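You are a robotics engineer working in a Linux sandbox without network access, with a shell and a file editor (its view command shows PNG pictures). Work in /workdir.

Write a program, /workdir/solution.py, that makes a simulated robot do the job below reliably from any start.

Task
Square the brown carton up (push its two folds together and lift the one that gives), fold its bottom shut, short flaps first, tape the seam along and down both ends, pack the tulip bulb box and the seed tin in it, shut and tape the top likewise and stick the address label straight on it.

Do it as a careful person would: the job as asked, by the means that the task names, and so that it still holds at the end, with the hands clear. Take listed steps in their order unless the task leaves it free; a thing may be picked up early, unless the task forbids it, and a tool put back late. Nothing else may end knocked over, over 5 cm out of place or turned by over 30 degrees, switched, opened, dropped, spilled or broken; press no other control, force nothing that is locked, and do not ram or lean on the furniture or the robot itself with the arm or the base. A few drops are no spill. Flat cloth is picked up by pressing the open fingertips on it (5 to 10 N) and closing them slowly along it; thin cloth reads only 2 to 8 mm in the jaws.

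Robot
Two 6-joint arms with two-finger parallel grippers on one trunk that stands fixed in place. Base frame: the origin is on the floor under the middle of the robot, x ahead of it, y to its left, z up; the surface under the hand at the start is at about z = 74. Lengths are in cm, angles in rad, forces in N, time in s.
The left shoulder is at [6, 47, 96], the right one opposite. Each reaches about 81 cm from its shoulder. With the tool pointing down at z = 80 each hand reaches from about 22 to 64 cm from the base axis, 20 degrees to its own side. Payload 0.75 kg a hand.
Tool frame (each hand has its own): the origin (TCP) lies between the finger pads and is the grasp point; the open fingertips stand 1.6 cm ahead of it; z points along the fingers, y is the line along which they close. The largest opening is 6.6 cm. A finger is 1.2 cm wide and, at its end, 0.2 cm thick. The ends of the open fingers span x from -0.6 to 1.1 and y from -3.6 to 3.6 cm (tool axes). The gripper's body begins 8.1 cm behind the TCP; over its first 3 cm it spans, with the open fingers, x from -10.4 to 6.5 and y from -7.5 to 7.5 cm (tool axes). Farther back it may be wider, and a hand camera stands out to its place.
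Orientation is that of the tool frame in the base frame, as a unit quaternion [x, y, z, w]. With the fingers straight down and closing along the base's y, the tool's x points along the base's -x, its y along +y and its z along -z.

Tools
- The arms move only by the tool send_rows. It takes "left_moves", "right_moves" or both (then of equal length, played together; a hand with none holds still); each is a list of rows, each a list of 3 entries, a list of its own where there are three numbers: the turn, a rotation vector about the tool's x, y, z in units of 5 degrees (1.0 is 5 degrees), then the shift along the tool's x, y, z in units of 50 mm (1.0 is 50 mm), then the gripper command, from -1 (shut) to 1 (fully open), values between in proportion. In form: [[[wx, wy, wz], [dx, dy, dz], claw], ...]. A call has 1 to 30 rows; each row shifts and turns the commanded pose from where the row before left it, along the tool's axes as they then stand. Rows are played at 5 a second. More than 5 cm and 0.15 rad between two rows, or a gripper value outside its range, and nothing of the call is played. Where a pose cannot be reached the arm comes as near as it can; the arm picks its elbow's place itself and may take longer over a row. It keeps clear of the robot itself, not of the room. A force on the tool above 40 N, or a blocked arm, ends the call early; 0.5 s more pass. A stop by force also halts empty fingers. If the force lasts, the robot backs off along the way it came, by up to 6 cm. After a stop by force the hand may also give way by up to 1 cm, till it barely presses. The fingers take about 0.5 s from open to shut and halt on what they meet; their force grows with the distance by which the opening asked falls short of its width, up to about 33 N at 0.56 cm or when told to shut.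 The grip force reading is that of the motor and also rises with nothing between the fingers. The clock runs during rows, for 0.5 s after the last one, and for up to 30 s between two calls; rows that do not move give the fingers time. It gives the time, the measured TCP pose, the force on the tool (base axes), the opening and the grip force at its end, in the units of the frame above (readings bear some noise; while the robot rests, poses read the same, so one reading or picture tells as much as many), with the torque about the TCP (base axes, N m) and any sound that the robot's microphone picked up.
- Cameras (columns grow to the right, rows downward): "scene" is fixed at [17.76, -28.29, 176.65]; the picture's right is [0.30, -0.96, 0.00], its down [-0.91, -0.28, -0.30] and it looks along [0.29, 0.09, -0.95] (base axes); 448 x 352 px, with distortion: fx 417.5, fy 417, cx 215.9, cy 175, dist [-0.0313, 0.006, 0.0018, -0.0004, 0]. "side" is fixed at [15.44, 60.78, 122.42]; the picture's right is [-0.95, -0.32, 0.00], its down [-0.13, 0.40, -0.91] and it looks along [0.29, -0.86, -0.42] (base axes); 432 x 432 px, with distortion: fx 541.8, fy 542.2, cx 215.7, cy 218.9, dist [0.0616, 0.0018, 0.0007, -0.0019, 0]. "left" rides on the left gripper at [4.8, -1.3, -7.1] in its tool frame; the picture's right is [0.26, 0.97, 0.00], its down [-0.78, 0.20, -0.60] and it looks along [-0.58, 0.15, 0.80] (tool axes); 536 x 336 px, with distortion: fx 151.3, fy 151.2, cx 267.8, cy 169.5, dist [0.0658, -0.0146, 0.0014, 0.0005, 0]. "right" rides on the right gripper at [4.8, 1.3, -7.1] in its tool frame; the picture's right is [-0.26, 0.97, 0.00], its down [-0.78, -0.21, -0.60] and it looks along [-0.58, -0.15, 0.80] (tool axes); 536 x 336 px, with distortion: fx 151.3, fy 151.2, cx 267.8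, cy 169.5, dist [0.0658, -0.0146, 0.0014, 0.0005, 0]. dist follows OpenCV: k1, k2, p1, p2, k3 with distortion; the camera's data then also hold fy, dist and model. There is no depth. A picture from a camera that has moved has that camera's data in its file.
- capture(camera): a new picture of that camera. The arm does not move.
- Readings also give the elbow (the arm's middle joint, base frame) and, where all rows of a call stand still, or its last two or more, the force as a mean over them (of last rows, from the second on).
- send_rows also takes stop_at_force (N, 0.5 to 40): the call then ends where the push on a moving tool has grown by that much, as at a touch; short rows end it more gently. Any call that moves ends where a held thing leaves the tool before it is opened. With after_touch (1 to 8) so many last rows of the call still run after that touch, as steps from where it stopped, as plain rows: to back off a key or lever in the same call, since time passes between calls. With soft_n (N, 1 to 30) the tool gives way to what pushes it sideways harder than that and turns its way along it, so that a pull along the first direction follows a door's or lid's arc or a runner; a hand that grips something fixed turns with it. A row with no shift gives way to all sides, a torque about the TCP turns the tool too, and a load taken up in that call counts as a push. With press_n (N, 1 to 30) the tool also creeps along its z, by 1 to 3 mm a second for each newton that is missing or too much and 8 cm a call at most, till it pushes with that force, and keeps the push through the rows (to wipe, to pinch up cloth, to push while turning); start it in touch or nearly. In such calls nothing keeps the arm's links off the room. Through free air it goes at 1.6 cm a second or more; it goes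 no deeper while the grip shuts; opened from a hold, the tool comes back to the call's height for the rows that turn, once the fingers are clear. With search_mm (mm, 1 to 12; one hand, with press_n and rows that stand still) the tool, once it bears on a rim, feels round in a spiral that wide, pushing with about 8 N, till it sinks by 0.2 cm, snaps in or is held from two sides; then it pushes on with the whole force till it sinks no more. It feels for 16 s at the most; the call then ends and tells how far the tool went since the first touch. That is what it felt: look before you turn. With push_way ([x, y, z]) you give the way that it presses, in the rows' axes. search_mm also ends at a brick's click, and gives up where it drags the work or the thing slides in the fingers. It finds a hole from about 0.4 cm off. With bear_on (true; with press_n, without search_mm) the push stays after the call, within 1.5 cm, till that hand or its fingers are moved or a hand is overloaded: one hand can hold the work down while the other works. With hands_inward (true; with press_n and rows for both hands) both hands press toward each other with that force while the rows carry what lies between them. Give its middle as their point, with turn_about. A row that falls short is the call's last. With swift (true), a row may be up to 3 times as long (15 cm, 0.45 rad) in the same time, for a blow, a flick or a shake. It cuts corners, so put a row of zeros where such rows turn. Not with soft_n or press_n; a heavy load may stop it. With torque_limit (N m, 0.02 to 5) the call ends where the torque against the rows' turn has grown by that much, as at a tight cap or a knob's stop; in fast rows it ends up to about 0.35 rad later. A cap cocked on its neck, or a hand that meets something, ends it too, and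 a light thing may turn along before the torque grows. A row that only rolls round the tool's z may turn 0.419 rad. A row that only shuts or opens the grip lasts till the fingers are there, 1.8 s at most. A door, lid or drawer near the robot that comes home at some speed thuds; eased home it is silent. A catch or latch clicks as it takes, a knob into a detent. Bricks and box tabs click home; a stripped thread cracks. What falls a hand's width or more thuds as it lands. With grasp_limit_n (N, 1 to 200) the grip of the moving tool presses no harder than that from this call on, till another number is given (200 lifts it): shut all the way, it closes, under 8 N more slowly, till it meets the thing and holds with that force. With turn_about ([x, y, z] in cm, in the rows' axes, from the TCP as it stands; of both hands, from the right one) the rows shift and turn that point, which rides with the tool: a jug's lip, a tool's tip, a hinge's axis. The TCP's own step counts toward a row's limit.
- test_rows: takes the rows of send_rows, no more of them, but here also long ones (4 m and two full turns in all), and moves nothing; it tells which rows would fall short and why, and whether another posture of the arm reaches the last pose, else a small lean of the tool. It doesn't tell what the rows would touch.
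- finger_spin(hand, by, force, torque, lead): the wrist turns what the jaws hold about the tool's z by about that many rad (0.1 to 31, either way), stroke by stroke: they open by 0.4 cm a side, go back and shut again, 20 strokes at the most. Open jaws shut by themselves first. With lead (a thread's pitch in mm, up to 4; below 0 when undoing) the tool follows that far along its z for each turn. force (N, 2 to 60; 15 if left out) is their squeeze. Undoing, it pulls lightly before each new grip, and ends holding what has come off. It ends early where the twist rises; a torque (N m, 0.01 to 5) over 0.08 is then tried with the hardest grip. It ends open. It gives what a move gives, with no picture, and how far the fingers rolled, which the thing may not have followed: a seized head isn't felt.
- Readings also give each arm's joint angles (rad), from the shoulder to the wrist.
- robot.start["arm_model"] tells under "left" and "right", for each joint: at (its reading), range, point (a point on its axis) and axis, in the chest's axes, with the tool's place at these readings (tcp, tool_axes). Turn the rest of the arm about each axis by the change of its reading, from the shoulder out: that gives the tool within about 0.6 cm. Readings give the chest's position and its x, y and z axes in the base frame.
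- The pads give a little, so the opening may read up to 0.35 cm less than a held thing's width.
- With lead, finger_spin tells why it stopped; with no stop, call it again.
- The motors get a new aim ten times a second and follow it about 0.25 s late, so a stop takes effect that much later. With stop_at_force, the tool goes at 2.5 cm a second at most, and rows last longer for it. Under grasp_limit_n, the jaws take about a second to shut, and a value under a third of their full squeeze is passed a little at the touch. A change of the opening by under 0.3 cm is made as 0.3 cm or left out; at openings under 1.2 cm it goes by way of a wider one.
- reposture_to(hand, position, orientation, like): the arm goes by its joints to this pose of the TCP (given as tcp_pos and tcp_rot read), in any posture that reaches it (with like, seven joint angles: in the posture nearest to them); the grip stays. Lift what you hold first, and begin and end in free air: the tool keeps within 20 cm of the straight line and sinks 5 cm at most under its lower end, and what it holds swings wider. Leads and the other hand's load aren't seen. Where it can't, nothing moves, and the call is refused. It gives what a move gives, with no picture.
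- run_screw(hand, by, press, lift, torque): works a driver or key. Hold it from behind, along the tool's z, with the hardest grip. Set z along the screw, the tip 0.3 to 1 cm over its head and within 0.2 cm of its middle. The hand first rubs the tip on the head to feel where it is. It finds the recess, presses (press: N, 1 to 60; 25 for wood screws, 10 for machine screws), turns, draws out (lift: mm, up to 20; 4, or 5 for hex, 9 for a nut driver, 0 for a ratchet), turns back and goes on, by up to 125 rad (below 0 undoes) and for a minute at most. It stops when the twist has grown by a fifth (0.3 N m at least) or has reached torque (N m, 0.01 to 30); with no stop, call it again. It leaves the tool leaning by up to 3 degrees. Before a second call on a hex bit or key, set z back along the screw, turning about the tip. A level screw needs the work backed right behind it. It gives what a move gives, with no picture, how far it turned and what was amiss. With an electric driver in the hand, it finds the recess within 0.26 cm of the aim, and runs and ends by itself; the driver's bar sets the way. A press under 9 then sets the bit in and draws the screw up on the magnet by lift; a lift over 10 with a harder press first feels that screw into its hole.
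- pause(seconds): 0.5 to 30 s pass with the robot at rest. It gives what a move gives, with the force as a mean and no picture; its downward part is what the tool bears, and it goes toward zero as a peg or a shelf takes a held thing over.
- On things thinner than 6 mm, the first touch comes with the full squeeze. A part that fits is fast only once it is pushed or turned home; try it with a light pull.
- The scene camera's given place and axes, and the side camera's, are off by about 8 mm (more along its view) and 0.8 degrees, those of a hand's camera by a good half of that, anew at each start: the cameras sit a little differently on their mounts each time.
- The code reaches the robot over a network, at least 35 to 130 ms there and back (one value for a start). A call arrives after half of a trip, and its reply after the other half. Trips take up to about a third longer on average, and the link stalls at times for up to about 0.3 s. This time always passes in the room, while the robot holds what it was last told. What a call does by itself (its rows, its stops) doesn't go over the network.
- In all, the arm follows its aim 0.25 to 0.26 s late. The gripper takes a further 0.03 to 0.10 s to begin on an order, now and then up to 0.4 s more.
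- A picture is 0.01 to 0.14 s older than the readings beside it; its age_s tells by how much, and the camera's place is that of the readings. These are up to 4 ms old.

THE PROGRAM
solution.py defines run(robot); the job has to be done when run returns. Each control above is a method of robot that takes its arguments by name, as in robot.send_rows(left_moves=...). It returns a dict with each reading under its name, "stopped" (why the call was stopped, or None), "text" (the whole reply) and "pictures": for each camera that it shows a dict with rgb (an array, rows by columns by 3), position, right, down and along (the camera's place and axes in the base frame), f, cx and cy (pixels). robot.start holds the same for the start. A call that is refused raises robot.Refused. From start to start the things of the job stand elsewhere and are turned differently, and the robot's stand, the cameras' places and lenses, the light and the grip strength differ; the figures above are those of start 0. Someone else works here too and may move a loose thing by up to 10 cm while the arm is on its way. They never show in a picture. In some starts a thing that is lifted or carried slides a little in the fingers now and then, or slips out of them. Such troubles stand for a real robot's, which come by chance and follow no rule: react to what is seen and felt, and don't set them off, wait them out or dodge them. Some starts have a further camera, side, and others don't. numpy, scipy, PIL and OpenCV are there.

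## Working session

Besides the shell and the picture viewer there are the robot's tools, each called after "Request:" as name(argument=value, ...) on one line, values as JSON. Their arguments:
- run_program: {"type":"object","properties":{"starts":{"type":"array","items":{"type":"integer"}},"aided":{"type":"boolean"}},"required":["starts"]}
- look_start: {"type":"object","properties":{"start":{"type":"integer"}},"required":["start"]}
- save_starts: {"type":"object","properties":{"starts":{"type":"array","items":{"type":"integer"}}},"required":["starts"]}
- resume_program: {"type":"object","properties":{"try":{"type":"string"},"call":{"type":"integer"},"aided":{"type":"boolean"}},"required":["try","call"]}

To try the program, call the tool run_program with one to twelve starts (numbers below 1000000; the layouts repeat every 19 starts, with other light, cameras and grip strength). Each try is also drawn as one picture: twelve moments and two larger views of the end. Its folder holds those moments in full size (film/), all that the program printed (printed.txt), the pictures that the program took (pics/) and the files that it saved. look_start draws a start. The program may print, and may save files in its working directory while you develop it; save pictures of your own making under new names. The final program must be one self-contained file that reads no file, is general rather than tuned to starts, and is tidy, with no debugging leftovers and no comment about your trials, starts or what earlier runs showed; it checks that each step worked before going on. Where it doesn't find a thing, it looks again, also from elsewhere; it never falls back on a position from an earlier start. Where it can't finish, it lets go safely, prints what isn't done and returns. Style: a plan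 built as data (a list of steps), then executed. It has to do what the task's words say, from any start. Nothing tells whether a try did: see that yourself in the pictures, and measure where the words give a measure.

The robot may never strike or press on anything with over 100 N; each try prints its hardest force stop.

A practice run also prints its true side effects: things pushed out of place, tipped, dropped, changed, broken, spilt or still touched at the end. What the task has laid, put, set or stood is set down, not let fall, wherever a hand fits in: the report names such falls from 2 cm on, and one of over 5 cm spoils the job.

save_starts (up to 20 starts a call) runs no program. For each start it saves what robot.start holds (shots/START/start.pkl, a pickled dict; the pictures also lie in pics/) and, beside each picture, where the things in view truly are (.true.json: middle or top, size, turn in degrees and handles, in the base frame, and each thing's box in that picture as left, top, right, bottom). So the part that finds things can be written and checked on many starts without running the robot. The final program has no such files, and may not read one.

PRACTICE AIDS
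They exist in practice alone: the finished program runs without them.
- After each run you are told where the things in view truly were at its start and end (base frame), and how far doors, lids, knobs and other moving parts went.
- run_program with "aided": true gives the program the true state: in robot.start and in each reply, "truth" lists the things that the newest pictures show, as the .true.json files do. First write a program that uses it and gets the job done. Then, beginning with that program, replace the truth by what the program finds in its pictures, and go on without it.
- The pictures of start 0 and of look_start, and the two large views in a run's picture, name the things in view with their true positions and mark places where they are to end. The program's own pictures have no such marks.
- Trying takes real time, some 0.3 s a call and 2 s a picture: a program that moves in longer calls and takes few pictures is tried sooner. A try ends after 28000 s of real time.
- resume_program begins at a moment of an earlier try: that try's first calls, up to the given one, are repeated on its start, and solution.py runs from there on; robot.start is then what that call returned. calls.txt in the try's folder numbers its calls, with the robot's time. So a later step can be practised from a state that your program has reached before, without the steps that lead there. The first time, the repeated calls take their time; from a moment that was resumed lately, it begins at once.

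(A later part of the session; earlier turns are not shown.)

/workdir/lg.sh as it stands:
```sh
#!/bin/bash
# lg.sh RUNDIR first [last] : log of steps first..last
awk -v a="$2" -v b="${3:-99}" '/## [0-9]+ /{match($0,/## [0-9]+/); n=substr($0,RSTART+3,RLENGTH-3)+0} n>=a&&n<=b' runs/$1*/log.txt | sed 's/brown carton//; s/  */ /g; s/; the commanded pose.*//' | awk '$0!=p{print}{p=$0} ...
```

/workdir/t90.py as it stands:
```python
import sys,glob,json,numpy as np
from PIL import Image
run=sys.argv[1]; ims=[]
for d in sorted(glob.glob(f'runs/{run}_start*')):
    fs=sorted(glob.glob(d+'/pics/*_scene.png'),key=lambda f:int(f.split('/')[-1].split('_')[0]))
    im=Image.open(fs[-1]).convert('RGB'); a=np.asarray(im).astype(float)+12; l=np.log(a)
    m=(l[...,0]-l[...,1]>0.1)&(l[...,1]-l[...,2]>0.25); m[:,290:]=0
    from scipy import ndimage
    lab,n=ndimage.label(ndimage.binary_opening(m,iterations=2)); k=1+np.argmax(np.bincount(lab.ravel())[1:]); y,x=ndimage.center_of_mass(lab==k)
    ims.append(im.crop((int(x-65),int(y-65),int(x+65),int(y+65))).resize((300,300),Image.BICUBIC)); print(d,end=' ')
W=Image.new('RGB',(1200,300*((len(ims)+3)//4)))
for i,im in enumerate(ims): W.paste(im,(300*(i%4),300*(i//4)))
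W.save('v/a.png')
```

Request:
run_program(starts=[314,315,316,318,319,320,321,322,336,330,323,327], aided=true)

```text
start 314: the program ran to its end; ended at 1109 s after 707 calls; force stops 0; side effects: none; picture: runs/151_start314/film.png
truly, at the start (base frame, cm): brown carton middle [30.9, -13.8, 74.2], turned -74.0 degrees; tulip bulb box middle [30.0, 10.5, 77.5], turned 23.0 degrees; brown carton inside top [26.6, -15.1, 81.8], turned -74.0 degrees; seed tin middle [35.3, 21.9, 77.7], turned -112.0 degrees; address label middle [49.9, 14.2, 81.5], turned -83.0 degrees; label feeder middle [52.5, 14.5, 77.7], turned -83.0 degrees; brown carton left top flap middle [38.3, -8.6, 74.8], turned to 0.0 degrees (shut 90.0, open 0.0); brown carton left wall middle [30.1, -10.9, 74.8], turned to 2.0 degrees (shut 90.0, open 0.0); brown carton front top flap middle [39.5, -11.4, 74.2], turned to 0.0 degrees (shut 90.0, open 0.0); brown carton left bottom flap middle [21.9, -13.3, 74.8], turned to 0.0 degrees (shut 90.0, open 0.0); brown carton front bottom flap middle [22.4, -16.3, 74.2], turned to 0.0 degrees (shut 90.0, open 0.0); brown carton back wall middle [35.0, -28.3, 75.1], turned to 178.0 degrees (shut 90.0, open 0.0); brown carton back bottom flap middle [26.5, -30.7, 75.1], turned to 0.0 degrees (shut 90.0, open 0.0); brown carton back top flap middle [43.6, -25.8, 75.1], turned to 0.0 degrees (shut 90.0, open 0.0)
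truly, at the end (base frame, cm): brown carton middle [46.8, -6.6, 79.2], turned -65.0 degrees; tulip bulb box middle [40.0, -10.2, 77.8], turned 23.0 degrees; brown carton inside top [39.8, -9.9, 74.8], turned -65.0 degrees; seed tin middle [39.2, -4.3, 78.5], turned -3.0 degrees; address label middle [42.9, -8.6, 84.5], turned -155.0 degrees; red tape gun middle [39.6, -49.6, 76.9], turned 11.0 degrees
truly, parts that move: brown carton left top flap turns from 90 (shut) to 0 (open) degrees: 0 at the start, -1.9 to 94.4 on the way, 89.9 at the end; brown carton left wall turns from 90 (shut) to 0 (open) degrees: 2 at the start, 2 to 135 on the way, 88.2 at the end; brown carton front top flap turns from 90 (shut) to 0 (open) degrees: 0 at the start, -0.4 to 90.4 on the way, 90.2 at the end; brown carton left bottom flap turns from 90 (shut) to 0 (open) degrees: 0 at the start, 0 to 95.9 on the way, 89.7 at the end; brown carton front bottom flap turns from 90 (shut) to 0 (open) degrees: 0 at the start, 0 to 90.3 on the way, 90 at the end; brown carton back wall turns from 90 (shut) to 0 (open) degrees: 178 at the start, 45 to 178 on the way, 91.8 at the end; brown carton back bottom flap turns from 90 (shut) to 0 (open) degrees: 0 at the start, -6.6 to 90.5 on the way, 90 at the end; brown carton back top flap turns from 90 (shut) to 0 (open) degrees: 0 at the start, -1 to 90.3 on the way, 90.2 at the end
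Trouble with 'stand the tulip bulb box out of the way': the tulip bulb box has been moved

start 315: the program ran to its end; ended at 1198 s after 721 calls; force stops 0; side effects: none; picture: runs/151_start315/film.png
truly, at the start (base frame, cm): brown carton middle [35.0, -27.0, 74.2], turned -90.0 degrees; tulip bulb box middle [38.7, -7.2, 77.5], turned -97.0 degrees; brown carton inside top [30.5, -27.0, 81.8], turned -90.0 degrees; seed tin middle [28.4, -9.9, 77.7], turned 46.0 degrees; address label middle [49.0, -3.5, 81.5], turned -90.0 degrees; brown carton back wall middle [35.0, -42.0, 75.1], turned to 178.0 degrees (shut 90.0, open 0.0); brown carton right wall middle [35.0, -45.0, 74.4], turned to 2.0 degrees (shut 90.0, open 0.0); brown carton back bottom flap middle [26.1, -42.0, 75.1], turned to 0.0 degrees (shut 90.0, open 0.0); brown carton right bottom flap middle [26.5, -45.0, 74.4], turned to -0.0 degrees (shut 90.0, open 0.0); brown carton back top flap middle [43.9, -42.0, 75.1], turned to 0.0 degrees (shut 90.0, open 0.0); brown carton front bottom flap middle [26.1, -27.0, 74.2], turned to 0.0 degrees (shut 90.0, open 0.0); brown carton left wall middle [35.0, -24.0, 74.8], turned to 2.0 degrees (shut 90.0, open 0.0); brown carton front top flap middle [43.9, -27.0, 74.2], turned to 0.0 degrees (shut 90.0, open 0.0); brown carton left bottom flap middle [26.5, -24.0, 74.8], turned to 0.0 degrees (shut 90.0, open 0.0); label feeder middle [51.6, -3.5, 77.7], turned -90.0 degrees; brown carton left top flap middle [43.5, -24.0, 74.8], turned to 0.0 degrees (shut 90.0, open 0.0)
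truly, at the end (base frame, cm): tulip bulb box middle [36.8, -20.5, 77.8], turned 20.0 degrees; brown carton inside top [36.7, -20.4, 74.8], turned -68.0 degrees; seed tin middle [36.1, -14.9, 78.5], turned 155.0 degrees; address label middle [39.3, -19.3, 84.5], turned -158.0 degrees; red tape gun middle [38.4, -65.1, 76.9], turned 9.0 degrees
truly, parts that move: brown carton back wall turns from 90 (shut) to 0 (open) degrees: 178 at the start, 45 to 178 on the way, 91.3 at the end; brown carton right wall turns from 90 (shut) to 0 (open) degrees: 2 at the start, 2 to 135 on the way, 88.7 at the end; brown carton back bottom flap turns from 90 (shut) to 0 (open) degrees: 0 at the start, -8.9 to 90.3 on the way, 90 at the end; brown carton right bottom flap turns from 90 (shut) to 0 (open) degrees: -0 at the start, -0 to 130.5 on the way, 89.7 at the end; brown carton back top flap turns from 90 (shut) to 0 (open) degrees: 0 at the start, -2.7 to 90.3 on the way, 90.2 at the end; brown carton front bottom flap turns from 90 (shut) to 0 (open) degrees: 0 at the start, -1.1 to 90.3 on the way, 90 at the end; brown carton left wall turns from 90 (shut) to 0 (open) degrees: 2 at the start, 2 to 135 on the way, 88.7 at the end; brown carton front top flap turns from 90 (shut) to 0 (open) degrees: 0 at the start, -0.2 to 90.4 on the way, 90.2 at the end

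start 316: the program ran to its end; ended at 1073 s after 667 calls; force stops 0; side effects: none; picture: runs/151_start316/film.png
truly, at the start (base frame, cm): brown carton middle [45.9, -5.9, 74.2], turned -100.0 degrees; tulip bulb box middle [26.7, 6.6, 77.5], turned -68.0 degrees; brown carton inside top [41.6, -5.1, 81.8], turned -100.0 degrees; seed tin middle [24.9, 21.4, 77.7], turned -17.0 degrees; address label middle [45.7, 14.2, 81.5], turned -67.0 degrees; label feeder middle [48.0, 15.3, 77.7], turned -67.0 degrees; brown carton back bottom flap middle [34.6, -19.1, 75.1], turned to 0.0 degrees (shut 90.0, open 0.0); brown carton front bottom flap middle [37.2, -4.4, 74.2], turned to 0.0 degrees (shut 90.0, open 0.0); brown carton right bottom flap middle [34.5, -22.2, 74.4], turned to -0.0 degrees (shut 90.0, open 0.0); brown carton left bottom flap middle [38.1, -1.5, 74.8], turned to 0.0 degrees (shut 90.0, open 0.0); brown carton back wall middle [43.4, -20.7, 75.1], turned to 178.0 degrees (shut 90.0, open 0.0); brown carton right wall middle [42.9, -23.6, 74.4], turned to 2.0 degrees (shut 90.0, open 0.0); brown carton left wall middle [46.5, -2.9, 74.8], turned to 2.0 degrees (shut 90.0, open 0.0); brown carton back top flap middle [52.2, -22.2, 75.1], turned to 0.0 degrees (shut 90.0, open 0.0); brown carton right top flap middle [51.3, -25.1, 74.4], turned to -0.0 degrees (shut 90.0, open 0.0); brown carton front top flap middle [54.7, -7.4, 74.2], turned to 0.0 degrees (shut 90.0, open 0.0)
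truly, at the end (base frame, cm): brown carton middle [43.3, -9.0, 79.2], turned -70.0 degrees; tulip bulb box middle [35.8, -11.7, 78.0], turned 15.0 degrees; brown carton inside top [36.0, -11.5, 74.8], turned -70.0 degrees; seed tin middle [35.6, -5.8, 78.5], turned 56.0 degrees; address label middle [39.3, -10.7, 84.5], turned -160.0 degrees; red tape gun middle [42.8, -58.7, 76.9], turned 21.0 degrees
truly, parts that move: brown carton back bottom flap turns from 90 (shut) to 0 (open) degrees: 0 at the start, -11.3 to 90.3 on the way, 90 at the end; brown carton front bottom flap turns from 90 (shut) to 0 (open) degrees: 0 at the start, 0 to 90.3 on the way, 90 at the end; brown carton right bottom flap turns from 90 (shut) to 0 (open) degrees: -0 at the start, -0 to 132.2 on the way, 89.7 at the end; brown carton left bottom flap turns from 90 (shut) to 0 (open) degrees: 0 at the start, 0 to 95.4 on the way, 89.7 at the end; brown carton back wall turns from 90 (shut) to 0 (open) degrees: 178 at the start, 45 to 178 on the way, 91.8 at the end; brown carton right wall turns from 90 (shut) to 0 (open) degrees: 2 at the start, 2 to 135 on the way, 88.2 at the end; brown carton left wall turns from 90 (shut) to 0 (open) degrees: 2 at the start, 2 to 135 on the way, 88.2 at the end; brown carton back top flap turns from 90 (shut) to 0 (open) degrees: 0 at the start, -0.9 to 90.3 on the way, 90.2 at the end

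start 318: the program ran to its end; ended at 1064 s after 653 calls; force stops 0; side effects: none; picture: runs/151_start318/film.png
truly, at the start (base frame, cm): brown carton middle [37.4, -27.1, 74.2], turned -61.0 degrees; tulip bulb box middle [37.4, -5.9, 77.5], turned 174.0 degrees; brown carton inside top [33.4, -29.3, 81.8], turned -61.0 degrees; seed tin middle [35.1, 8.0, 77.7], turned -84.0 degrees; address label middle [53.0, -3.2, 81.5], turned -120.0 degrees; label feeder middle [55.2, -4.5, 77.7], turned -120.0 degrees; brown carton left top flap middle [43.4, -20.4, 74.8], turned to 0.0 degrees (shut 90.0, open 0.0); brown carton back wall middle [44.6, -40.3, 75.1], turned to 178.0 degrees (shut 90.0, open 0.0); brown carton back bottom flap middle [36.8, -44.6, 75.1], turned to 0.0 degrees (shut 90.0, open 0.0); brown carton right wall middle [46.0, -42.9, 74.4], turned to 2.0 degrees (shut 90.0, open 0.0); brown carton right bottom flap middle [38.6, -47.0, 74.4], turned to -0.0 degrees (shut 90.0, open 0.0); brown carton left wall middle [35.9, -24.5, 74.8], turned to 2.0 degrees (shut 90.0, open 0.0); brown carton front top flap middle [45.1, -22.9, 74.2], turned to 0.0 degrees (shut 90.0, open 0.0); brown carton back top flap middle [52.4, -36.0, 75.1], turned to 0.0 degrees (shut 90.0, open 0.0); brown carton right top flap middle [53.5, -38.8, 74.4], turned to -0.0 degrees (shut 90.0, open 0.0); brown carton left bottom flap middle [28.5, -28.6, 74.8], turned to 0.0 degrees (shut 90.0, open 0.0)
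truly, at the end (base frame, cm): tulip bulb box middle [35.3, -11.6, 78.0], turned -162.0 degrees; brown carton inside top [35.4, -11.3, 74.8], turned -68.0 degrees; seed tin middle [34.6, -5.7, 78.5], turned 74.0 degrees; address label middle [38.4, -10.1, 84.5], turned -159.0 degrees; red tape gun middle [40.7, -66.7, 76.9], turned 34.0 degrees
truly, parts that move: brown carton left top flap turns from 90 (shut) to 0 (open) degrees: 0 at the start, -3.2 to 98.8 on the way, 90 at the end; brown carton back wall turns from 90 (shut) to 0 (open) degrees: 178 at the start, 45.2 to 178 on the way, 91.5 at the end; brown carton back bottom flap turns from 90 (shut) to 0 (open) degrees: 0 at the start, -7.8 to 90.4 on the way, 90 at the end; brown carton right wall turns from 90 (shut) to 0 (open) degrees: 2 at the start, 2 to 134.8 on the way, 88.5 at the end; brown carton right bottom flap turns from 90 (shut) to 0 (open) degrees: -0 at the start, -0 to 139.5 on the way, 89.7 at the end; brown carton left wall turns from 90 (shut) to 0 (open) degrees: 2 at the start, 2 to 134.8 on the way, 88.5 at the end; brown carton front top flap turns from 90 (shut) to 0 (open) degrees: 0 at the start, 0 to 90.4 on the way, 90.3 at the end; brown carton back top flap turns from 90 (shut) to 0 (open) degrees: 0 at the start, 0 to 90.3 on the way, 90.2 at the end

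start 319: the program ran to its end; ended at 1074 s after 678 calls; force stops 1, the hardest at 44 N; side effects: none; picture: runs/151_start319/film.png
truly, at the start (base frame, cm): brown carton middle [41.8, -11.2, 74.2], turned -109.0 degrees; tulip bulb box middle [43.5, 11.7, 77.5], turned 92.0 degrees; brown carton inside top [37.6, -9.8, 81.8], turned -109.0 degrees; seed tin middle [30.1, 19.5, 77.7], turned -98.0 degrees; address label middle [59.4, 8.2, 81.5], turned -101.0 degrees; brown carton back wall middle [37.0, -25.4, 75.1], turned to 178.0 degrees (shut 90.0, open 0.0); brown carton back bottom flap middle [28.6, -22.5, 75.1], turned to 0.0 degrees (shut 90.0, open 0.0); brown carton left wall middle [42.8, -8.4, 74.8], turned to 2.0 degrees (shut 90.0, open 0.0); brown carton front bottom flap middle [33.4, -8.4, 74.2], turned to 0.0 degrees (shut 90.0, open 0.0); brown carton back top flap middle [45.4, -28.3, 75.1], turned to 0.0 degrees (shut 90.0, open 0.0); brown carton left bottom flap middle [34.8, -5.6, 74.8], turned to 0.0 degrees (shut 90.0, open 0.0); brown carton right bottom flap middle [27.9, -25.5, 74.4], turned to -0.0 degrees (shut 90.0, open 0.0); brown carton front top flap middle [50.2, -14.1, 74.2], turned to 0.0 degrees (shut 90.0, open 0.0); brown carton left top flap middle [50.8, -11.1, 74.8], turned to 0.0 degrees (shut 90.0, open 0.0); red tape gun middle [44.6, -48.9, 76.9], turned -6.0 degrees; label feeder middle [61.9, 7.7, 77.7], turned -101.0 degrees
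truly, at the end (base frame, cm): brown carton middle [46.7, -6.8, 79.2], turned -64.0 degrees; tulip bulb box middle [39.7, -10.9, 77.8], turned -152.0 degrees; brown carton inside top [39.8, -10.3, 74.8], turned -64.0 degrees; seed tin middle [36.4, -5.2, 78.5], turned -13.0 degrees; address label middle [42.7, -8.6, 84.5], turned -153.0 degrees; red tape gun middle [44.3, -50.0, 76.9], turned -1.0 degrees
truly, parts that move: brown carton back wall turns from 90 (shut) to 0 (open) degrees: 178 at the start, 45 to 178 on the way, 91.6 at the end; brown carton back bottom flap turns from 90 (shut) to 0 (open) degrees: 0 at the start, -6.5 to 90.4 on the way, 90 at the end; brown carton left wall turns from 90 (shut) to 0 (open) degrees: 2 at the start, 2 to 135 on the way, 88.4 at the end; brown carton front bottom flap turns from 90 (shut) to 0 (open) degrees: 0 at the start, 0 to 90.3 on the way, 90 at the end; brown carton back top flap turns from 90 (shut) to 0 (open) degrees: 0 at the start, -1.2 to 90.3 on the way, 90.2 at the end; brown carton left bottom flap turns from 90 (shut) to 0 (open) degrees: 0 at the start, 0 to 94.4 on the way, 89.7 at the end; brown carton right bottom flap turns from 90 (shut) to 0 (open) degrees: -0 at the start, -0 to 129.8 on the way, 89.7 at the end; brown carton front top flap turns from 90 (shut) to 0 (open) degrees: 0 at the start, 0 to 90.3 on the way, 90.3 at the end
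Trouble with 'pack the seed tin': stopped in row 6 (left hand): the force on the tool passed its limit at 44 N (the readings are from after the stop); the commanded pose is now the measured one

start 320: the program ran to its end; ended at 1187 s after 744 calls; force stops 1, the hardest at 40 N; side effects: none; picture: runs/151_start320/film.png
truly, at the start (base frame, cm): tulip bulb box middle [45.8, 0.5, 77.5], turned 91.0 degrees; brown carton inside top [40.5, -17.0, 81.8], turned -90.0 degrees; seed tin middle [51.2, 18.5, 77.7], turned 121.0 degrees; address label middle [59.0, 6.5, 81.5], turned -90.0 degrees; brown carton back wall middle [45.0, -32.0, 75.1], turned to 178.0 degrees (shut 90.0, open 0.0); brown carton back bottom flap middle [36.1, -32.0, 75.1], turned to 0.0 degrees (shut 90.0, open 0.0); brown carton right wall middle [45.0, -35.0, 74.4], turned to 2.0 degrees (shut 90.0, open 0.0); brown carton right bottom flap middle [36.5, -35.0, 74.4], turned to -0.0 degrees (shut 90.0, open 0.0); brown carton back top flap middle [53.9, -32.0, 75.1], turned to 0.0 degrees (shut 90.0, open 0.0); brown carton right top flap middle [53.5, -35.0, 74.4], turned to -0.0 degrees (shut 90.0, open 0.0); brown carton front bottom flap middle [36.1, -17.0, 74.2], turned to 0.0 degrees (shut 90.0, open 0.0); brown carton left wall middle [45.0, -14.0, 74.8], turned to 2.0 degrees (shut 90.0, open 0.0); brown carton left bottom flap middle [36.5, -14.0, 74.8], turned to 0.0 degrees (shut 90.0, open 0.0); brown carton front top flap middle [53.9, -17.0, 74.2], turned to 0.0 degrees (shut 90.0, open 0.0); brown carton left top flap middle [53.5, -14.0, 74.8], turned to 0.0 degrees (shut 90.0, open 0.0); red tape gun middle [48.9, -55.1, 76.9], turned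 10.0 degrees
truly, at the end (base frame, cm): brown carton middle [43.8, -13.5, 79.2], turned -86.0 degrees; tulip bulb box middle [36.4, -14.2, 78.0], turned 180.0 degrees; brown carton inside top [36.2, -14.1, 74.8], turned -86.0 degrees; seed tin middle [37.3, -8.1, 78.5], turned -153.0 degrees; address label middle [39.7, -13.4, 84.5], turned -175.0 degrees
truly, parts that move: brown carton back wall turns from 90 (shut) to 0 (open) degrees: 178 at the start, 45 to 178 on the way, 91.7 at the end; brown carton back bottom flap turns from 90 (shut) to 0 (open) degrees: 0 at the start, -7.4 to 90.5 on the way, 90 at the end; brown carton right wall turns from 90 (shut) to 0 (open) degrees: 2 at the start, 2 to 135 on the way, 88.3 at the end; brown carton right bottom flap turns from 90 (shut) to 0 (open) degrees: -0 at the start, -0 to 133.5 on the way, 89.7 at the end; brown carton back top flap turns from 90 (shut) to 0 (open) degrees: 0 at the start, -0.4 to 90.3 on the way, 90.1 at the end; brown carton right top flap turns from 90 (shut) to 0 (open) degrees: -0 at the start, -0 to 132.7 on the way, 89.8 at the end; brown carton front bottom flap turns from 90 (shut) to 0 (open) degrees: 0 at the start, 0 to 90.3 on the way, 90 at the end; brown carton left wall turns from 90 (shut) to 0 (open) degrees: 2 at the start, 2 to 135 on the way, 88.3 at the end
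Trouble with 'push the folds together and lift one': stopped in row 4 (left hand): the force on the tool passed its limit at 40 N (the readings are from after the stop); the commanded pose is now the measured one

start 321: the program ran to its end; ended at 1120 s after 703 calls; force stops 0; side effects: none; picture: runs/151_start321/film.png
truly, at the start (base frame, cm): brown carton middle [30.2, -12.2, 74.2], turned -66.0 degrees; tulip bulb box middle [31.0, 6.0, 77.5], turned 15.0 degrees; brown carton inside top [26.1, -14.0, 81.8], turned -66.0 degrees; seed tin middle [22.3, 15.3, 77.7], turned -105.0 degrees; address label middle [36.1, 19.0, 81.5], turned -54.0 degrees; brown carton back top flap middle [44.4, -22.3, 75.1], turned to 0.0 degrees (shut 90.0, open 0.0); brown carton front top flap middle [38.3, -8.6, 74.2], turned to 0.0 degrees (shut 90.0, open 0.0); brown carton left top flap middle [36.7, -6.0, 74.8], turned to 0.0 degrees (shut 90.0, open 0.0); brown carton back wall middle [36.2, -25.9, 75.1], turned to 178.0 degrees (shut 90.0, open 0.0); brown carton left wall middle [28.9, -9.5, 74.8], turned to 2.0 degrees (shut 90.0, open 0.0); label feeder middle [38.2, 20.5, 77.7], turned -54.0 degrees; brown carton back bottom flap middle [28.1, -29.5, 75.1], turned to 0.0 degrees (shut 90.0, open 0.0); brown carton front bottom flap middle [22.0, -15.8, 74.2], turned to 0.0 degrees (shut 90.0, open 0.0); brown carton left bottom flap middle [21.2, -12.9, 74.8], turned to 0.0 degrees (shut 90.0, open 0.0); leaflet middle [68.4, -21.1, 87.3], turned -90.0 degrees; red tape gun middle [37.8, -53.2, 76.9], turned 11.0 degrees
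truly, at the end (base frame, cm): brown carton middle [43.9, -7.4, 79.2], turned -66.0 degrees; tulip bulb box middle [36.7, -10.7, 77.8], turned 21.0 degrees; brown carton inside top [36.8, -10.5, 74.8], turned -66.0 degrees; seed tin middle [36.0, -4.9, 78.5], turned -26.0 degrees; address label middle [39.5, -8.9, 84.5], turned -156.0 degrees; red tape gun middle [37.9, -53.3, 76.9], turned 13.0 degrees; label feeder middle [38.2, 20.5, 77.7], turned -54.0 degrees
truly, parts that move: brown carton back top flap turns from 90 (shut) to 0 (open) degrees: 0 at the start, -1.6 to 90.3 on the way, 90.2 at the end; brown carton front top flap turns from 90 (shut) to 0 (open) degrees: 0 at the start, -0.6 to 90.3 on the way, 90.3 at the end; brown carton left top flap turns from 90 (shut) to 0 (open) degrees: 0 at the start, -1.4 to 101.8 on the way, 89.9 at the end; brown carton back wall turns from 90 (shut) to 0 (open) degrees: 178 at the start, 45 to 178 on the way, 91.4 at the end; brown carton left wall turns from 90 (shut) to 0 (open) degrees: 2 at the start, 2 to 135 on the way, 88.6 at the end; brown carton back bottom flap turns from 90 (shut) to 0 (open) degrees: 0 at the start, -8.6 to 90.3 on the way, 90 at the end; brown carton front bottom flap turns from 90 (shut) to 0 (open) degrees: 0 at the start, -0.2 to 90.3 on the way, 90 at the end; brown carton left bottom flap turns from 90 (shut) to 0 (open) degrees: 0 at the start, 0 to 91.7 on the way, 89.7 at the end
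Trouble with 'slide the flat carton to where there is room': the flat carton did not come along

start 322: the program ran to its end; ended at 1045 s after 654 calls; force stops 0; side effects: none; picture: runs/151_start322/film.png
truly, at the start (base frame, cm): tulip bulb box middle [32.2, 11.3, 77.5], turned 59.0 degrees; brown carton inside top [41.2, -13.7, 81.8], turned -91.0 degrees; seed tin middle [40.0, 24.0, 77.7], turned -132.0 degrees; address label middle [56.7, 6.3, 81.5], turned -70.0 degrees; brown carton left bottom flap middle [37.2, -10.6, 74.8], turned to 0.0 degrees (shut 90.0, open 0.0); brown carton front bottom flap middle [36.7, -13.6, 74.2], turned to 0.0 degrees (shut 90.0, open 0.0); brown carton left wall middle [45.7, -10.8, 74.8], turned to 2.0 degrees (shut 90.0, open 0.0); brown carton back bottom flap middle [36.4, -28.6, 75.1], turned to 0.0 degrees (shut 90.0, open 0.0); brown carton right bottom flap middle [36.8, -31.6, 74.4], turned to -0.0 degrees (shut 90.0, open 0.0); brown carton back wall middle [45.3, -28.8, 75.1], turned to 178.0 degrees (shut 90.0, open 0.0); brown carton left top flap middle [54.2, -11.0, 74.8], turned to 0.0 degrees (shut 90.0, open 0.0); brown carton right wall middle [45.3, -31.8, 74.4], turned to 2.0 degrees (shut 90.0, open 0.0); brown carton front top flap middle [54.5, -14.0, 74.2], turned to 0.0 degrees (shut 90.0, open 0.0); brown carton back top flap middle [54.2, -29.0, 75.1], turned to 0.0 degrees (shut 90.0, open 0.0); label feeder middle [59.2, 7.2, 77.7], turned -70.0 degrees; red tape gun middle [47.0, -48.3, 76.9], turned 10.0 degrees
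truly, at the end (base frame, cm): brown carton middle [48.1, -13.0, 79.2], turned -74.0 degrees; tulip bulb box middle [40.8, -15.0, 77.8], turned 16.0 degrees; brown carton inside top [40.7, -15.0, 74.8], turned -74.0 degrees; seed tin middle [40.5, -9.0, 78.5], turned -31.0 degrees; address label middle [44.0, -14.1, 84.5], turned -164.0 degrees
truly, parts that move: brown carton left bottom flap turns from 90 (shut) to 0 (open) degrees: 0 at the start, 0 to 94.7 on the way, 89.7 at the end; brown carton front bottom flap turns from 90 (shut) to 0 (open) degrees: 0 at the start, 0 to 90.3 on the way, 90 at the end; brown carton left wall turns from 90 (shut) to 0 (open) degrees: 2 at the start, 2 to 135 on the way, 88.6 at the end; brown carton back bottom flap turns from 90 (shut) to 0 (open) degrees: 0 at the start, -6.7 to 90.4 on the way, 90 at the end; brown carton right bottom flap turns from 90 (shut) to 0 (open) degrees: -0 at the start, -0 to 132.6 on the way, 89.7 at the end; brown carton back wall turns from 90 (shut) to 0 (open) degrees: 178 at the start, 45 to 178 on the way, 91.4 at the end; brown carton left top flap turns from 90 (shut) to 0 (open) degrees: 0 at the start, -3.6 to 97.9 on the way, 89.9 at the end; brown carton right wall turns from 90 (shut) to 0 (open) degrees: 2 at the start, 2 to 135 on the way, 88.6 at the end

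start 336: the program ran to its end; ended at 1187 s after 732 calls; force stops 1, the hardest at 40 N; side effects: none; picture: runs/151_start336/film.png
truly, at the start (base frame, cm): brown carton middle [30.0, -22.0, 74.2], turned -90.0 degrees; tulip bulb box middle [24.3, -0.1, 77.5], turned -107.0 degrees; brown carton inside top [25.5, -22.0, 81.8], turned -90.0 degrees; seed tin middle [35.9, 10.0, 77.7], turned -171.0 degrees; address label middle [44.0, 1.5, 81.5], turned -90.0 degrees; brown carton back top flap middle [38.9, -37.0, 75.1], turned to 0.0 degrees (shut 90.0, open 0.0); leaflet middle [65.9, -33.5, 87.3], turned -90.0 degrees; brown carton right top flap middle [38.5, -40.0, 74.4], turned to -0.0 degrees (shut 90.0, open 0.0); brown carton back wall middle [30.0, -37.0, 75.1], turned to 178.0 degrees (shut 90.0, open 0.0); label feeder middle [46.6, 1.5, 77.7], turned -90.0 degrees; brown carton front top flap middle [38.9, -22.0, 74.2], turned to 0.0 degrees (shut 90.0, open 0.0); brown carton right wall middle [30.0, -40.0, 74.4], turned to 2.0 degrees (shut 90.0, open 0.0); brown carton left top flap middle [38.5, -19.0, 74.8], turned to 0.0 degrees (shut 90.0, open 0.0); brown carton left wall middle [30.0, -19.0, 74.8], turned to 2.0 degrees (shut 90.0, open 0.0); brown carton left bottom flap middle [21.5, -19.0, 74.8], turned to 0.0 degrees (shut 90.0, open 0.0); brown carton back bottom flap middle [21.1, -37.0, 75.1], turned to 0.0 degrees (shut 90.0, open 0.0)
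truly, at the end (base frame, cm): brown carton middle [37.0, -12.7, 79.2], turned -81.0 degrees; tulip bulb box middle [29.7, -13.9, 77.8], turned 8.0 degrees; brown carton inside top [29.4, -14.0, 74.8], turned -81.0 degrees; seed tin middle [29.9, -8.2, 78.5], turned -77.0 degrees; address label middle [32.7, -13.1, 84.5], turned -170.0 degrees; red tape gun middle [33.9, -60.1, 76.9], turned 11.0 degrees
truly, parts that move: brown carton back top flap turns from 90 (shut) to 0 (open) degrees: 0 at the start, -4 to 90.3 on the way, 90.2 at the end; brown carton right top flap turns from 90 (shut) to 0 (open) degrees: -0 at the start, -0 to 131.4 on the way, 90 at the end; brown carton back wall turns from 90 (shut) to 0 (open) degrees: 178 at the start, 45 to 178 on the way, 91.1 at the end; brown carton front top flap turns from 90 (shut) to 0 (open) degrees: 0 at the start, -1.3 to 90.5 on the way, 90.3 at the end; brown carton right wall turns from 90 (shut) to 0 (open) degrees: 2 at the start, 2 to 135 on the way, 88.9 at the end; brown carton left top flap turns from 90 (shut) to 0 (open) degrees: 0 at the start, -2.4 to 97.4 on the way, 90 at the end; brown carton left wall turns from 90 (shut) to 0 (open) degrees: 2 at the start, 2 to 135 on the way, 88.9 at the end; brown carton left bottom flap turns from 90 (shut) to 0 (open) degrees: 0 at the start, 0 to 97.9 on the way, 89.7 at the end
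Trouble with 'slide the flat carton to where there is room': stopped in row 2 (right hand): the force on the tool passed its limit at 40 N (the readings are from after the stop); the commanded pose is now the measured one
Trouble with 'square the carton up': the carton is not square

start 330: the program ran to its end; ended at 1103 s after 666 calls; force stops 0; side effects: none; picture: runs/151_start330/film.png
truly, at the start (base frame, cm): brown carton middle [35.8, -10.6, 74.2], turned -88.0 degrees; tulip bulb box middle [29.3, 10.2, 77.5], turned 1.0 degrees; brown carton inside top [31.4, -10.8, 81.8], turned -88.0 degrees; seed tin middle [27.2, 18.5, 77.7], turned -98.0 degrees; address label middle [48.2, 11.4, 81.5], turned -112.0 degrees; brown carton left wall middle [35.7, -7.6, 74.8], turned to 2.0 degrees (shut 90.0, open 0.0); brown carton left bottom flap middle [27.2, -7.9, 74.8], turned to 0.0 degrees (shut 90.0, open 0.0); brown carton front bottom flap middle [26.9, -10.9, 74.2], turned to 0.0 degrees (shut 90.0, open 0.0); brown carton left top flap middle [44.2, -7.2, 74.8], turned to 0.0 degrees (shut 90.0, open 0.0); brown carton front top flap middle [44.7, -10.2, 74.2], turned to 0.0 degrees (shut 90.0, open 0.0); label feeder middle [50.6, 10.4, 77.7], turned -112.0 degrees; brown carton back wall middle [36.4, -25.6, 75.1], turned to 178.0 degrees (shut 90.0, open 0.0); brown carton back bottom flap middle [27.5, -25.9, 75.1], turned to 0.0 degrees (shut 90.0, open 0.0); brown carton back top flap middle [45.3, -25.2, 75.1], turned to 0.0 degrees (shut 90.0, open 0.0); brown carton right wall middle [36.5, -28.6, 74.4], turned to 2.0 degrees (shut 90.0, open 0.0); brown carton right bottom flap middle [28.0, -28.9, 74.4],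 turned to -0.0 degrees (shut 90.0, open 0.0)
truly, at the end (base frame, cm): tulip bulb box middle [38.3, -11.1, 77.8], turned 25.0 degrees; brown carton inside top [38.4, -10.9, 74.8], turned -63.0 degrees; seed tin middle [37.0, -5.1, 78.5], turned 21.0 degrees; address label middle [41.2, -9.2, 84.5], turned -152.0 degrees; red tape gun middle [36.1, -48.8, 76.9], turned 19.0 degrees
truly, parts that move: brown carton left wall turns from 90 (shut) to 0 (open) degrees: 2 at the start, 2 to 134.9 on the way, 88.7 at the end; brown carton left bottom flap turns from 90 (shut) to 0 (open) degrees: 0 at the start, 0 to 97.5 on the way, 89.7 at the end; brown carton front bottom flap turns from 90 (shut) to 0 (open) degrees: 0 at the start, 0 to 90.3 on the way, 90 at the end; brown carton left top flap turns from 90 (shut) to 0 (open) degrees: 0 at the start, -2.1 to 97 on the way, 90 at the end; brown carton front top flap turns from 90 (shut) to 0 (open) degrees: 0 at the start, 0 to 90.3 on the way, 90.3 at the end; brown carton back wall turns from 90 (shut) to 0 (open) degrees: 178 at the start, 45.1 to 178 on the way, 91.3 at the end; brown carton back bottom flap turns from 90 (shut) to 0 (open) degrees: 0 at the start, -7.4 to 90.5 on the way, 90 at the end; brown carton back top flap turns from 90 (shut) to 0 (open) degrees: 0 at the start, -1.3 to 90.3 on the way, 90.1 at the end

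start 323: the program ran to its end; ended at 1152 s after 728 calls; force stops 0; side effects: none; picture: runs/151_start323/film.png
truly, at the start (base frame, cm): brown carton middle [43.0, -22.6, 74.2], turned -95.0 degrees; tulip bulb box middle [40.0, 0.0, 77.5], turned 1.0 degrees; brown carton inside top [38.6, -22.2, 81.8], turned -95.0 degrees; seed tin middle [44.1, 11.4, 77.7], turned -57.0 degrees; address label middle [60.1, -1.1, 81.5], turned -90.0 degrees; brown carton left bottom flap middle [34.8, -18.9, 74.8], turned to 0.0 degrees (shut 90.0, open 0.0); brown carton front bottom flap middle [34.2, -21.8, 74.2], turned to 0.0 degrees (shut 90.0, open 0.0); brown carton left wall middle [43.3, -19.6, 74.8], turned to 2.0 degrees (shut 90.0, open 0.0); brown carton back bottom flap middle [32.9, -36.8, 75.1], turned to 0.0 degrees (shut 90.0, open 0.0); brown carton back wall middle [41.8, -37.5, 75.1], turned to 178.0 degrees (shut 90.0, open 0.0); brown carton right bottom flap middle [33.1, -39.8, 74.4], turned to -0.0 degrees (shut 90.0, open 0.0); label feeder middle [62.7, -1.1, 77.7], turned -90.0 degrees; brown carton right wall middle [41.6, -40.5, 74.4], turned to 2.0 degrees (shut 90.0, open 0.0); brown carton left top flap middle [51.7, -20.3, 74.8], turned to 0.0 degrees (shut 90.0, open 0.0); brown carton front top flap middle [51.9, -23.3, 74.2], turned to 0.0 degrees (shut 90.0, open 0.0); brown carton back top flap middle [50.7, -38.2, 75.1], turned to 0.0 degrees (shut 90.0, open 0.0)
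truly, at the end (base frame, cm): tulip bulb box middle [45.0, -20.3, 78.0], turned 22.0 degrees; brown carton inside top [44.5, -20.3, 74.8], turned -64.0 degrees; seed tin middle [43.3, -14.6, 78.5], turned 63.0 degrees; address label middle [47.5, -18.6, 84.5], turned -153.0 degrees
truly, parts that move: brown carton left bottom flap turns from 90 (shut) to 0 (open) degrees: 0 at the start, 0 to 96.3 on the way, 89.7 at the end; brown carton front bottom flap turns from 90 (shut) to 0 (open) degrees: 0 at the start, 0 to 90.3 on the way, 90 at the end; brown carton left wall turns from 90 (shut) to 0 (open) degrees: 2 at the start, 2 to 135 on the way, 88.4 at the end; brown carton back bottom flap turns from 90 (shut) to 0 (open) degrees: 0 at the start, -6.3 to 90.4 on the way, 90 at the end; brown carton back wall turns from 90 (shut) to 0 (open) degrees: 178 at the start, 45 to 178 on the way, 91.6 at the end; brown carton right bottom flap turns from 90 (shut) to 0 (open) degrees: -0 at the start, -0 to 134.5 on the way, 89.7 at the end; brown carton right wall turns from 90 (shut) to 0 (open) degrees: 2 at the start, 2 to 135 on the way, 88.4 at the end; brown carton left top flap turns from 90 (shut) to 0 (open) degrees: 0 at the start, -1.7 to 98.1 on the way, 89.9 at the end
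Trouble with 'pack the seed tin': the seed tin has been moved

start 327: the program ran to its end; ended at 1031 s after 639 calls; force stops 0; side effects: none; picture: runs/151_start327/film.png
truly, at the start (base frame, cm): brown carton middle [36.9, -9.4, 74.2], turned -96.0 degrees; tulip bulb box middle [34.3, 11.4, 77.5], turned -30.0 degrees; brown carton inside top [32.4, -8.9, 81.8], turned -96.0 degrees; seed tin middle [30.4, 23.0, 77.7], turned 141.0 degrees; address label middle [55.1, 17.2, 81.5], turned -88.0 degrees; brown carton back wall middle [35.3, -24.3, 75.1], turned to 178.0 degrees (shut 90.0, open 0.0); brown carton back top flap middle [44.1, -25.2, 75.1], turned to 0.0 degrees (shut 90.0, open 0.0); brown carton left wall middle [37.2, -6.4, 74.8], turned to 2.0 degrees (shut 90.0, open 0.0); brown carton front top flap middle [45.7, -10.3, 74.2], turned to 0.0 degrees (shut 90.0, open 0.0); brown carton left top flap middle [45.6, -7.3, 74.8], turned to 0.0 degrees (shut 90.0, open 0.0); brown carton back bottom flap middle [26.5, -23.3, 75.1], turned to 0.0 degrees (shut 90.0, open 0.0); brown carton front bottom flap middle [28.0, -8.4, 74.2], turned to 0.0 degrees (shut 90.0, open 0.0); brown carton left bottom flap middle [28.8, -5.5, 74.8], turned to 0.0 degrees (shut 90.0, open 0.0); red tape gun middle [47.1, -46.5, 76.9], turned 25.0 degrees; label feeder middle [57.7, 17.3, 77.7], turned -88.0 degrees; leaflet middle [78.5, -23.9, 87.3], turned -94.0 degrees
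truly, at the end (base frame, cm): tulip bulb box middle [40.1, -9.9, 77.8], turned 27.0 degrees; brown carton inside top [39.9, -9.8, 74.8], turned -61.0 degrees; seed tin middle [38.4, -4.6, 78.5], turned -96.0 degrees; address label middle [42.3, -8.1, 84.5], turned -151.0 degrees
truly, parts that move: brown carton back wall turns from 90 (shut) to 0 (open) degrees: 178 at the start, 45 to 178 on the way, 91.7 at the end; brown carton back top flap turns from 90 (shut) to 0 (open) degrees: 0 at the start, -1.3 to 90.3 on the way, 90.2 at the end; brown carton left wall turns from 90 (shut) to 0 (open) degrees: 2 at the start, 2 to 135 on the way, 88.3 at the end; brown carton front top flap turns from 90 (shut) to 0 (open) degrees: 0 at the start, -0.5 to 90.4 on the way, 90.2 at the end; brown carton left top flap turns from 90 (shut) to 0 (open) degrees: 0 at the start, -1.4 to 95.8 on the way, 89.9 at the end; brown carton back bottom flap turns from 90 (shut) to 0 (open) degrees: 0 at the start, -6.4 to 90.4 on the way, 90 at the end; brown carton front bottom flap turns from 90 (shut) to 0 (open) degrees: 0 at the start, 0 to 90.3 on the way, 90 at the end; brown carton left bottom flap turns from 90 (shut) to 0 (open) degrees: 0 at the start, 0 to 98 on the way, 89.7 at the end
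Trouble with 'pack the seed tin': the seed tin has been moved
```

```bash
cd /workdir; for d in runs/151_*; do n=$(basename $d); echo -n "$n: "; (./lg.sh $n 10 10; ./lg.sh $n 20 20) | grep floor | tr '\n' ' '; echo; done; W=170 ./lg.sh 151_start319 15 16; W=170 ./lg.sh 151_start336 6 6 | grep -v " tip "; python3 t90.py 151
```

```text
151_start314:  floor 12.0 0.0  floor 12.0 0.0 
151_start315:  floor 12.0 0.0  floor 12.0 0.0 
151_start316:  floor 12.0 0.0  floor 12.0 0.0 
151_start318:  floor 12.0 0.0  floor 12.0 0.0 
151_start319:  floor 12.0 0.0  floor 12.0 0.0 
151_start320:  floor 12.0 0.0  floor 12.0 0.0 
151_start321:  floor 12.0 0.0  floor 12.0 0.0 
151_start322:  floor 12.0 0.0  floor 12.0 0.0 
151_start323:  floor 12.0 0.0  floor 12.0 0.0 
151_start327:  floor 12.0 0.0  floor 12.0 0.0 
151_start330:  floor 12.0 0.0  floor 12.0 0.0 
151_start336:  floor 12.0 0.0  floor 12.0 0.0 
## 15 pack the tulip bulb box
 see standing carton (36.8,-3.5,-67) [-0.8 0.1 0.3 -4.9 0.2 0. 0. ] m=0.91 #390 | wall [ 0. 7.9 -5.2] 0.5
 floor 294.4 2.9
 see tulip bulb box (52.1,32.2,91) m=0.91 #390 err [-0.3 0.1] -1
 az 9.3
 see tulip bulb box (52.2,32.1,92) m=1.00 #397 err [-0.2 -0. ] -0
 l tip [52.1 32.2 79.2] err [ 0.02 -0.06 0.01] [-0.3 -0.1 0.2] F [ 2. -0. 4.] w 5.09
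 l tip [36.4 -2.8 80. ] err [-0. 0.05 0.05] [-0.1 -0.4 -0. ] F [ 0. -1. 2.] w 5.09
 see standing carton (36.7,-3.4,-68) [-0.8 0.1 0.3 -4.6 0. 0. 0. ] m=0.90 #412 | wall [-0. 7.8 -5.2] 0.1
 floor 224.8 72.4
== 16 call 412 t 674
## 16 pack the seed tin
 see standing carton (36.7,-3.4,-68) [-0.8 0.1 0.3 -4.6 0. 0. 0. ] m=0.89 #412 | wall [-0. 7.8 -5.2] 0.1
 floor 224.8 72.5
 see seed tin (30.0,30.0,-0) m=1.00 #412 err [-0.3 0. ] 8
 az 4.12
 see seed tin (30.0,30.2,-0) m=1.00 #420 err [-0.3 0.2] 8
 l tip [30.4 29.7 79.4] err [ 0.34 -0.11 -0.14] [ 0.2 -0.2 0. ] F [0. 1. 6.] w 5.41
 [ 431 ['stopped in row 6 (left hand): the force on the tool passed its limit at 44 N (the readings are from after the stop)
Trouble with 'pack the seed tin': stopped in row 6 (left hand): the force on the tool passed its limit at 44 N (the readings are from after the stop)
## 16 pack the seed tin
 see standing carton (36.7,-3.4,-68) [-0.7 0. 0.2 -4.7 0.1 0. 0. ] m=0.89 #441 | wall [ 0. 7.8 -5.2] 0.1
 floor 183.1 114.1
== 17 call 441 t 716
## 6 square the carton up
 see lying carton (30.3,-9.3,-73) [22.3] m=0.89 #171 | c=[ 35. -26.3 77.1] yaw=-74 ez=0.00 a=[0.96 0.28 0. ] front err [0.4 0.2] -0.1
 [ 180 ["stopped in row 8 (left hand): the force on the tool changed by as much as was asked
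 leftW=22 c=[ 34.8 -26. 77.2] yaw=-74 ez=0.00 a=[0.96 0.28 0. ]
 leftW=51 c=[ 34. -23.5 80.5] yaw=-74 ez=0.02 a=[0.96 0.28 0. ]
 leftW=99 c=[ 32.8 -18.2 81.9] yaw=-74 ez=0.02 a=[0.96 0.27 0. ]
 [ 192 ["stopped in row 10 (right hand): the force on the tool changed by as much as was asked
 backT=-4 leftT=8 leftW=135 c=[ 32.9 -18.5 79.6] yaw=-77 ez=0.00 a=[0.97 0.23 0. ]
 see lying carton (31.5,-10.8,-77) [83.] m=0.66 #209 | c=[ 33.8 -22.8 81.9] yaw=-77 ez=0.00 a=[0.98 0.22 0. ] front err [0.1 1.6] 0.9
Trouble with 'square the carton up': the carton is not square
## 6 square the carton up
 see lying carton (31.5,-10.8,-77) [82.9] m=0.67 #219 | c=[ 33.8 -22.8 81.9] yaw=-77 ez=0.00 a=[0.98 0.22 0. ] front err [0.1 1.6] 0.9
 leftW=99 c=[ 33.6 -21.7 81.8] yaw=-77 ez=0.00 a=[0.98 0.22 0. ]
 leftW=107 c=[ 33.4 -20. 81.6] yaw=-77 ez=0.00 a=[0.98 0.22 0. ]
 [ 237 ["stopped in row 8 (right hand): the force on the tool changed by as much as was asked
 leftW=135 c=[ 33.2 -19.7 79.6] yaw=-78 ez=0.00 a=[0.98 0.21 0. ]
 see lying carton (31.9,-12.1,-77) [83.7] m=0.69 #254 | c=[ 34.2 -24.2 81.9] yaw=-77 ez=0.00 a=[0.98 0.22 0. ] front err [-0. 2.] -0.1
== 7 call 254 t 406
runs/151_start314 runs/151_start315 runs/151_start316 runs/151_start318 runs/151_start319 runs/151_start320 runs/151_start321 runs/151_start322 runs/151_start323 runs/151_start327 runs/151_start330 runs/151_start336 
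```

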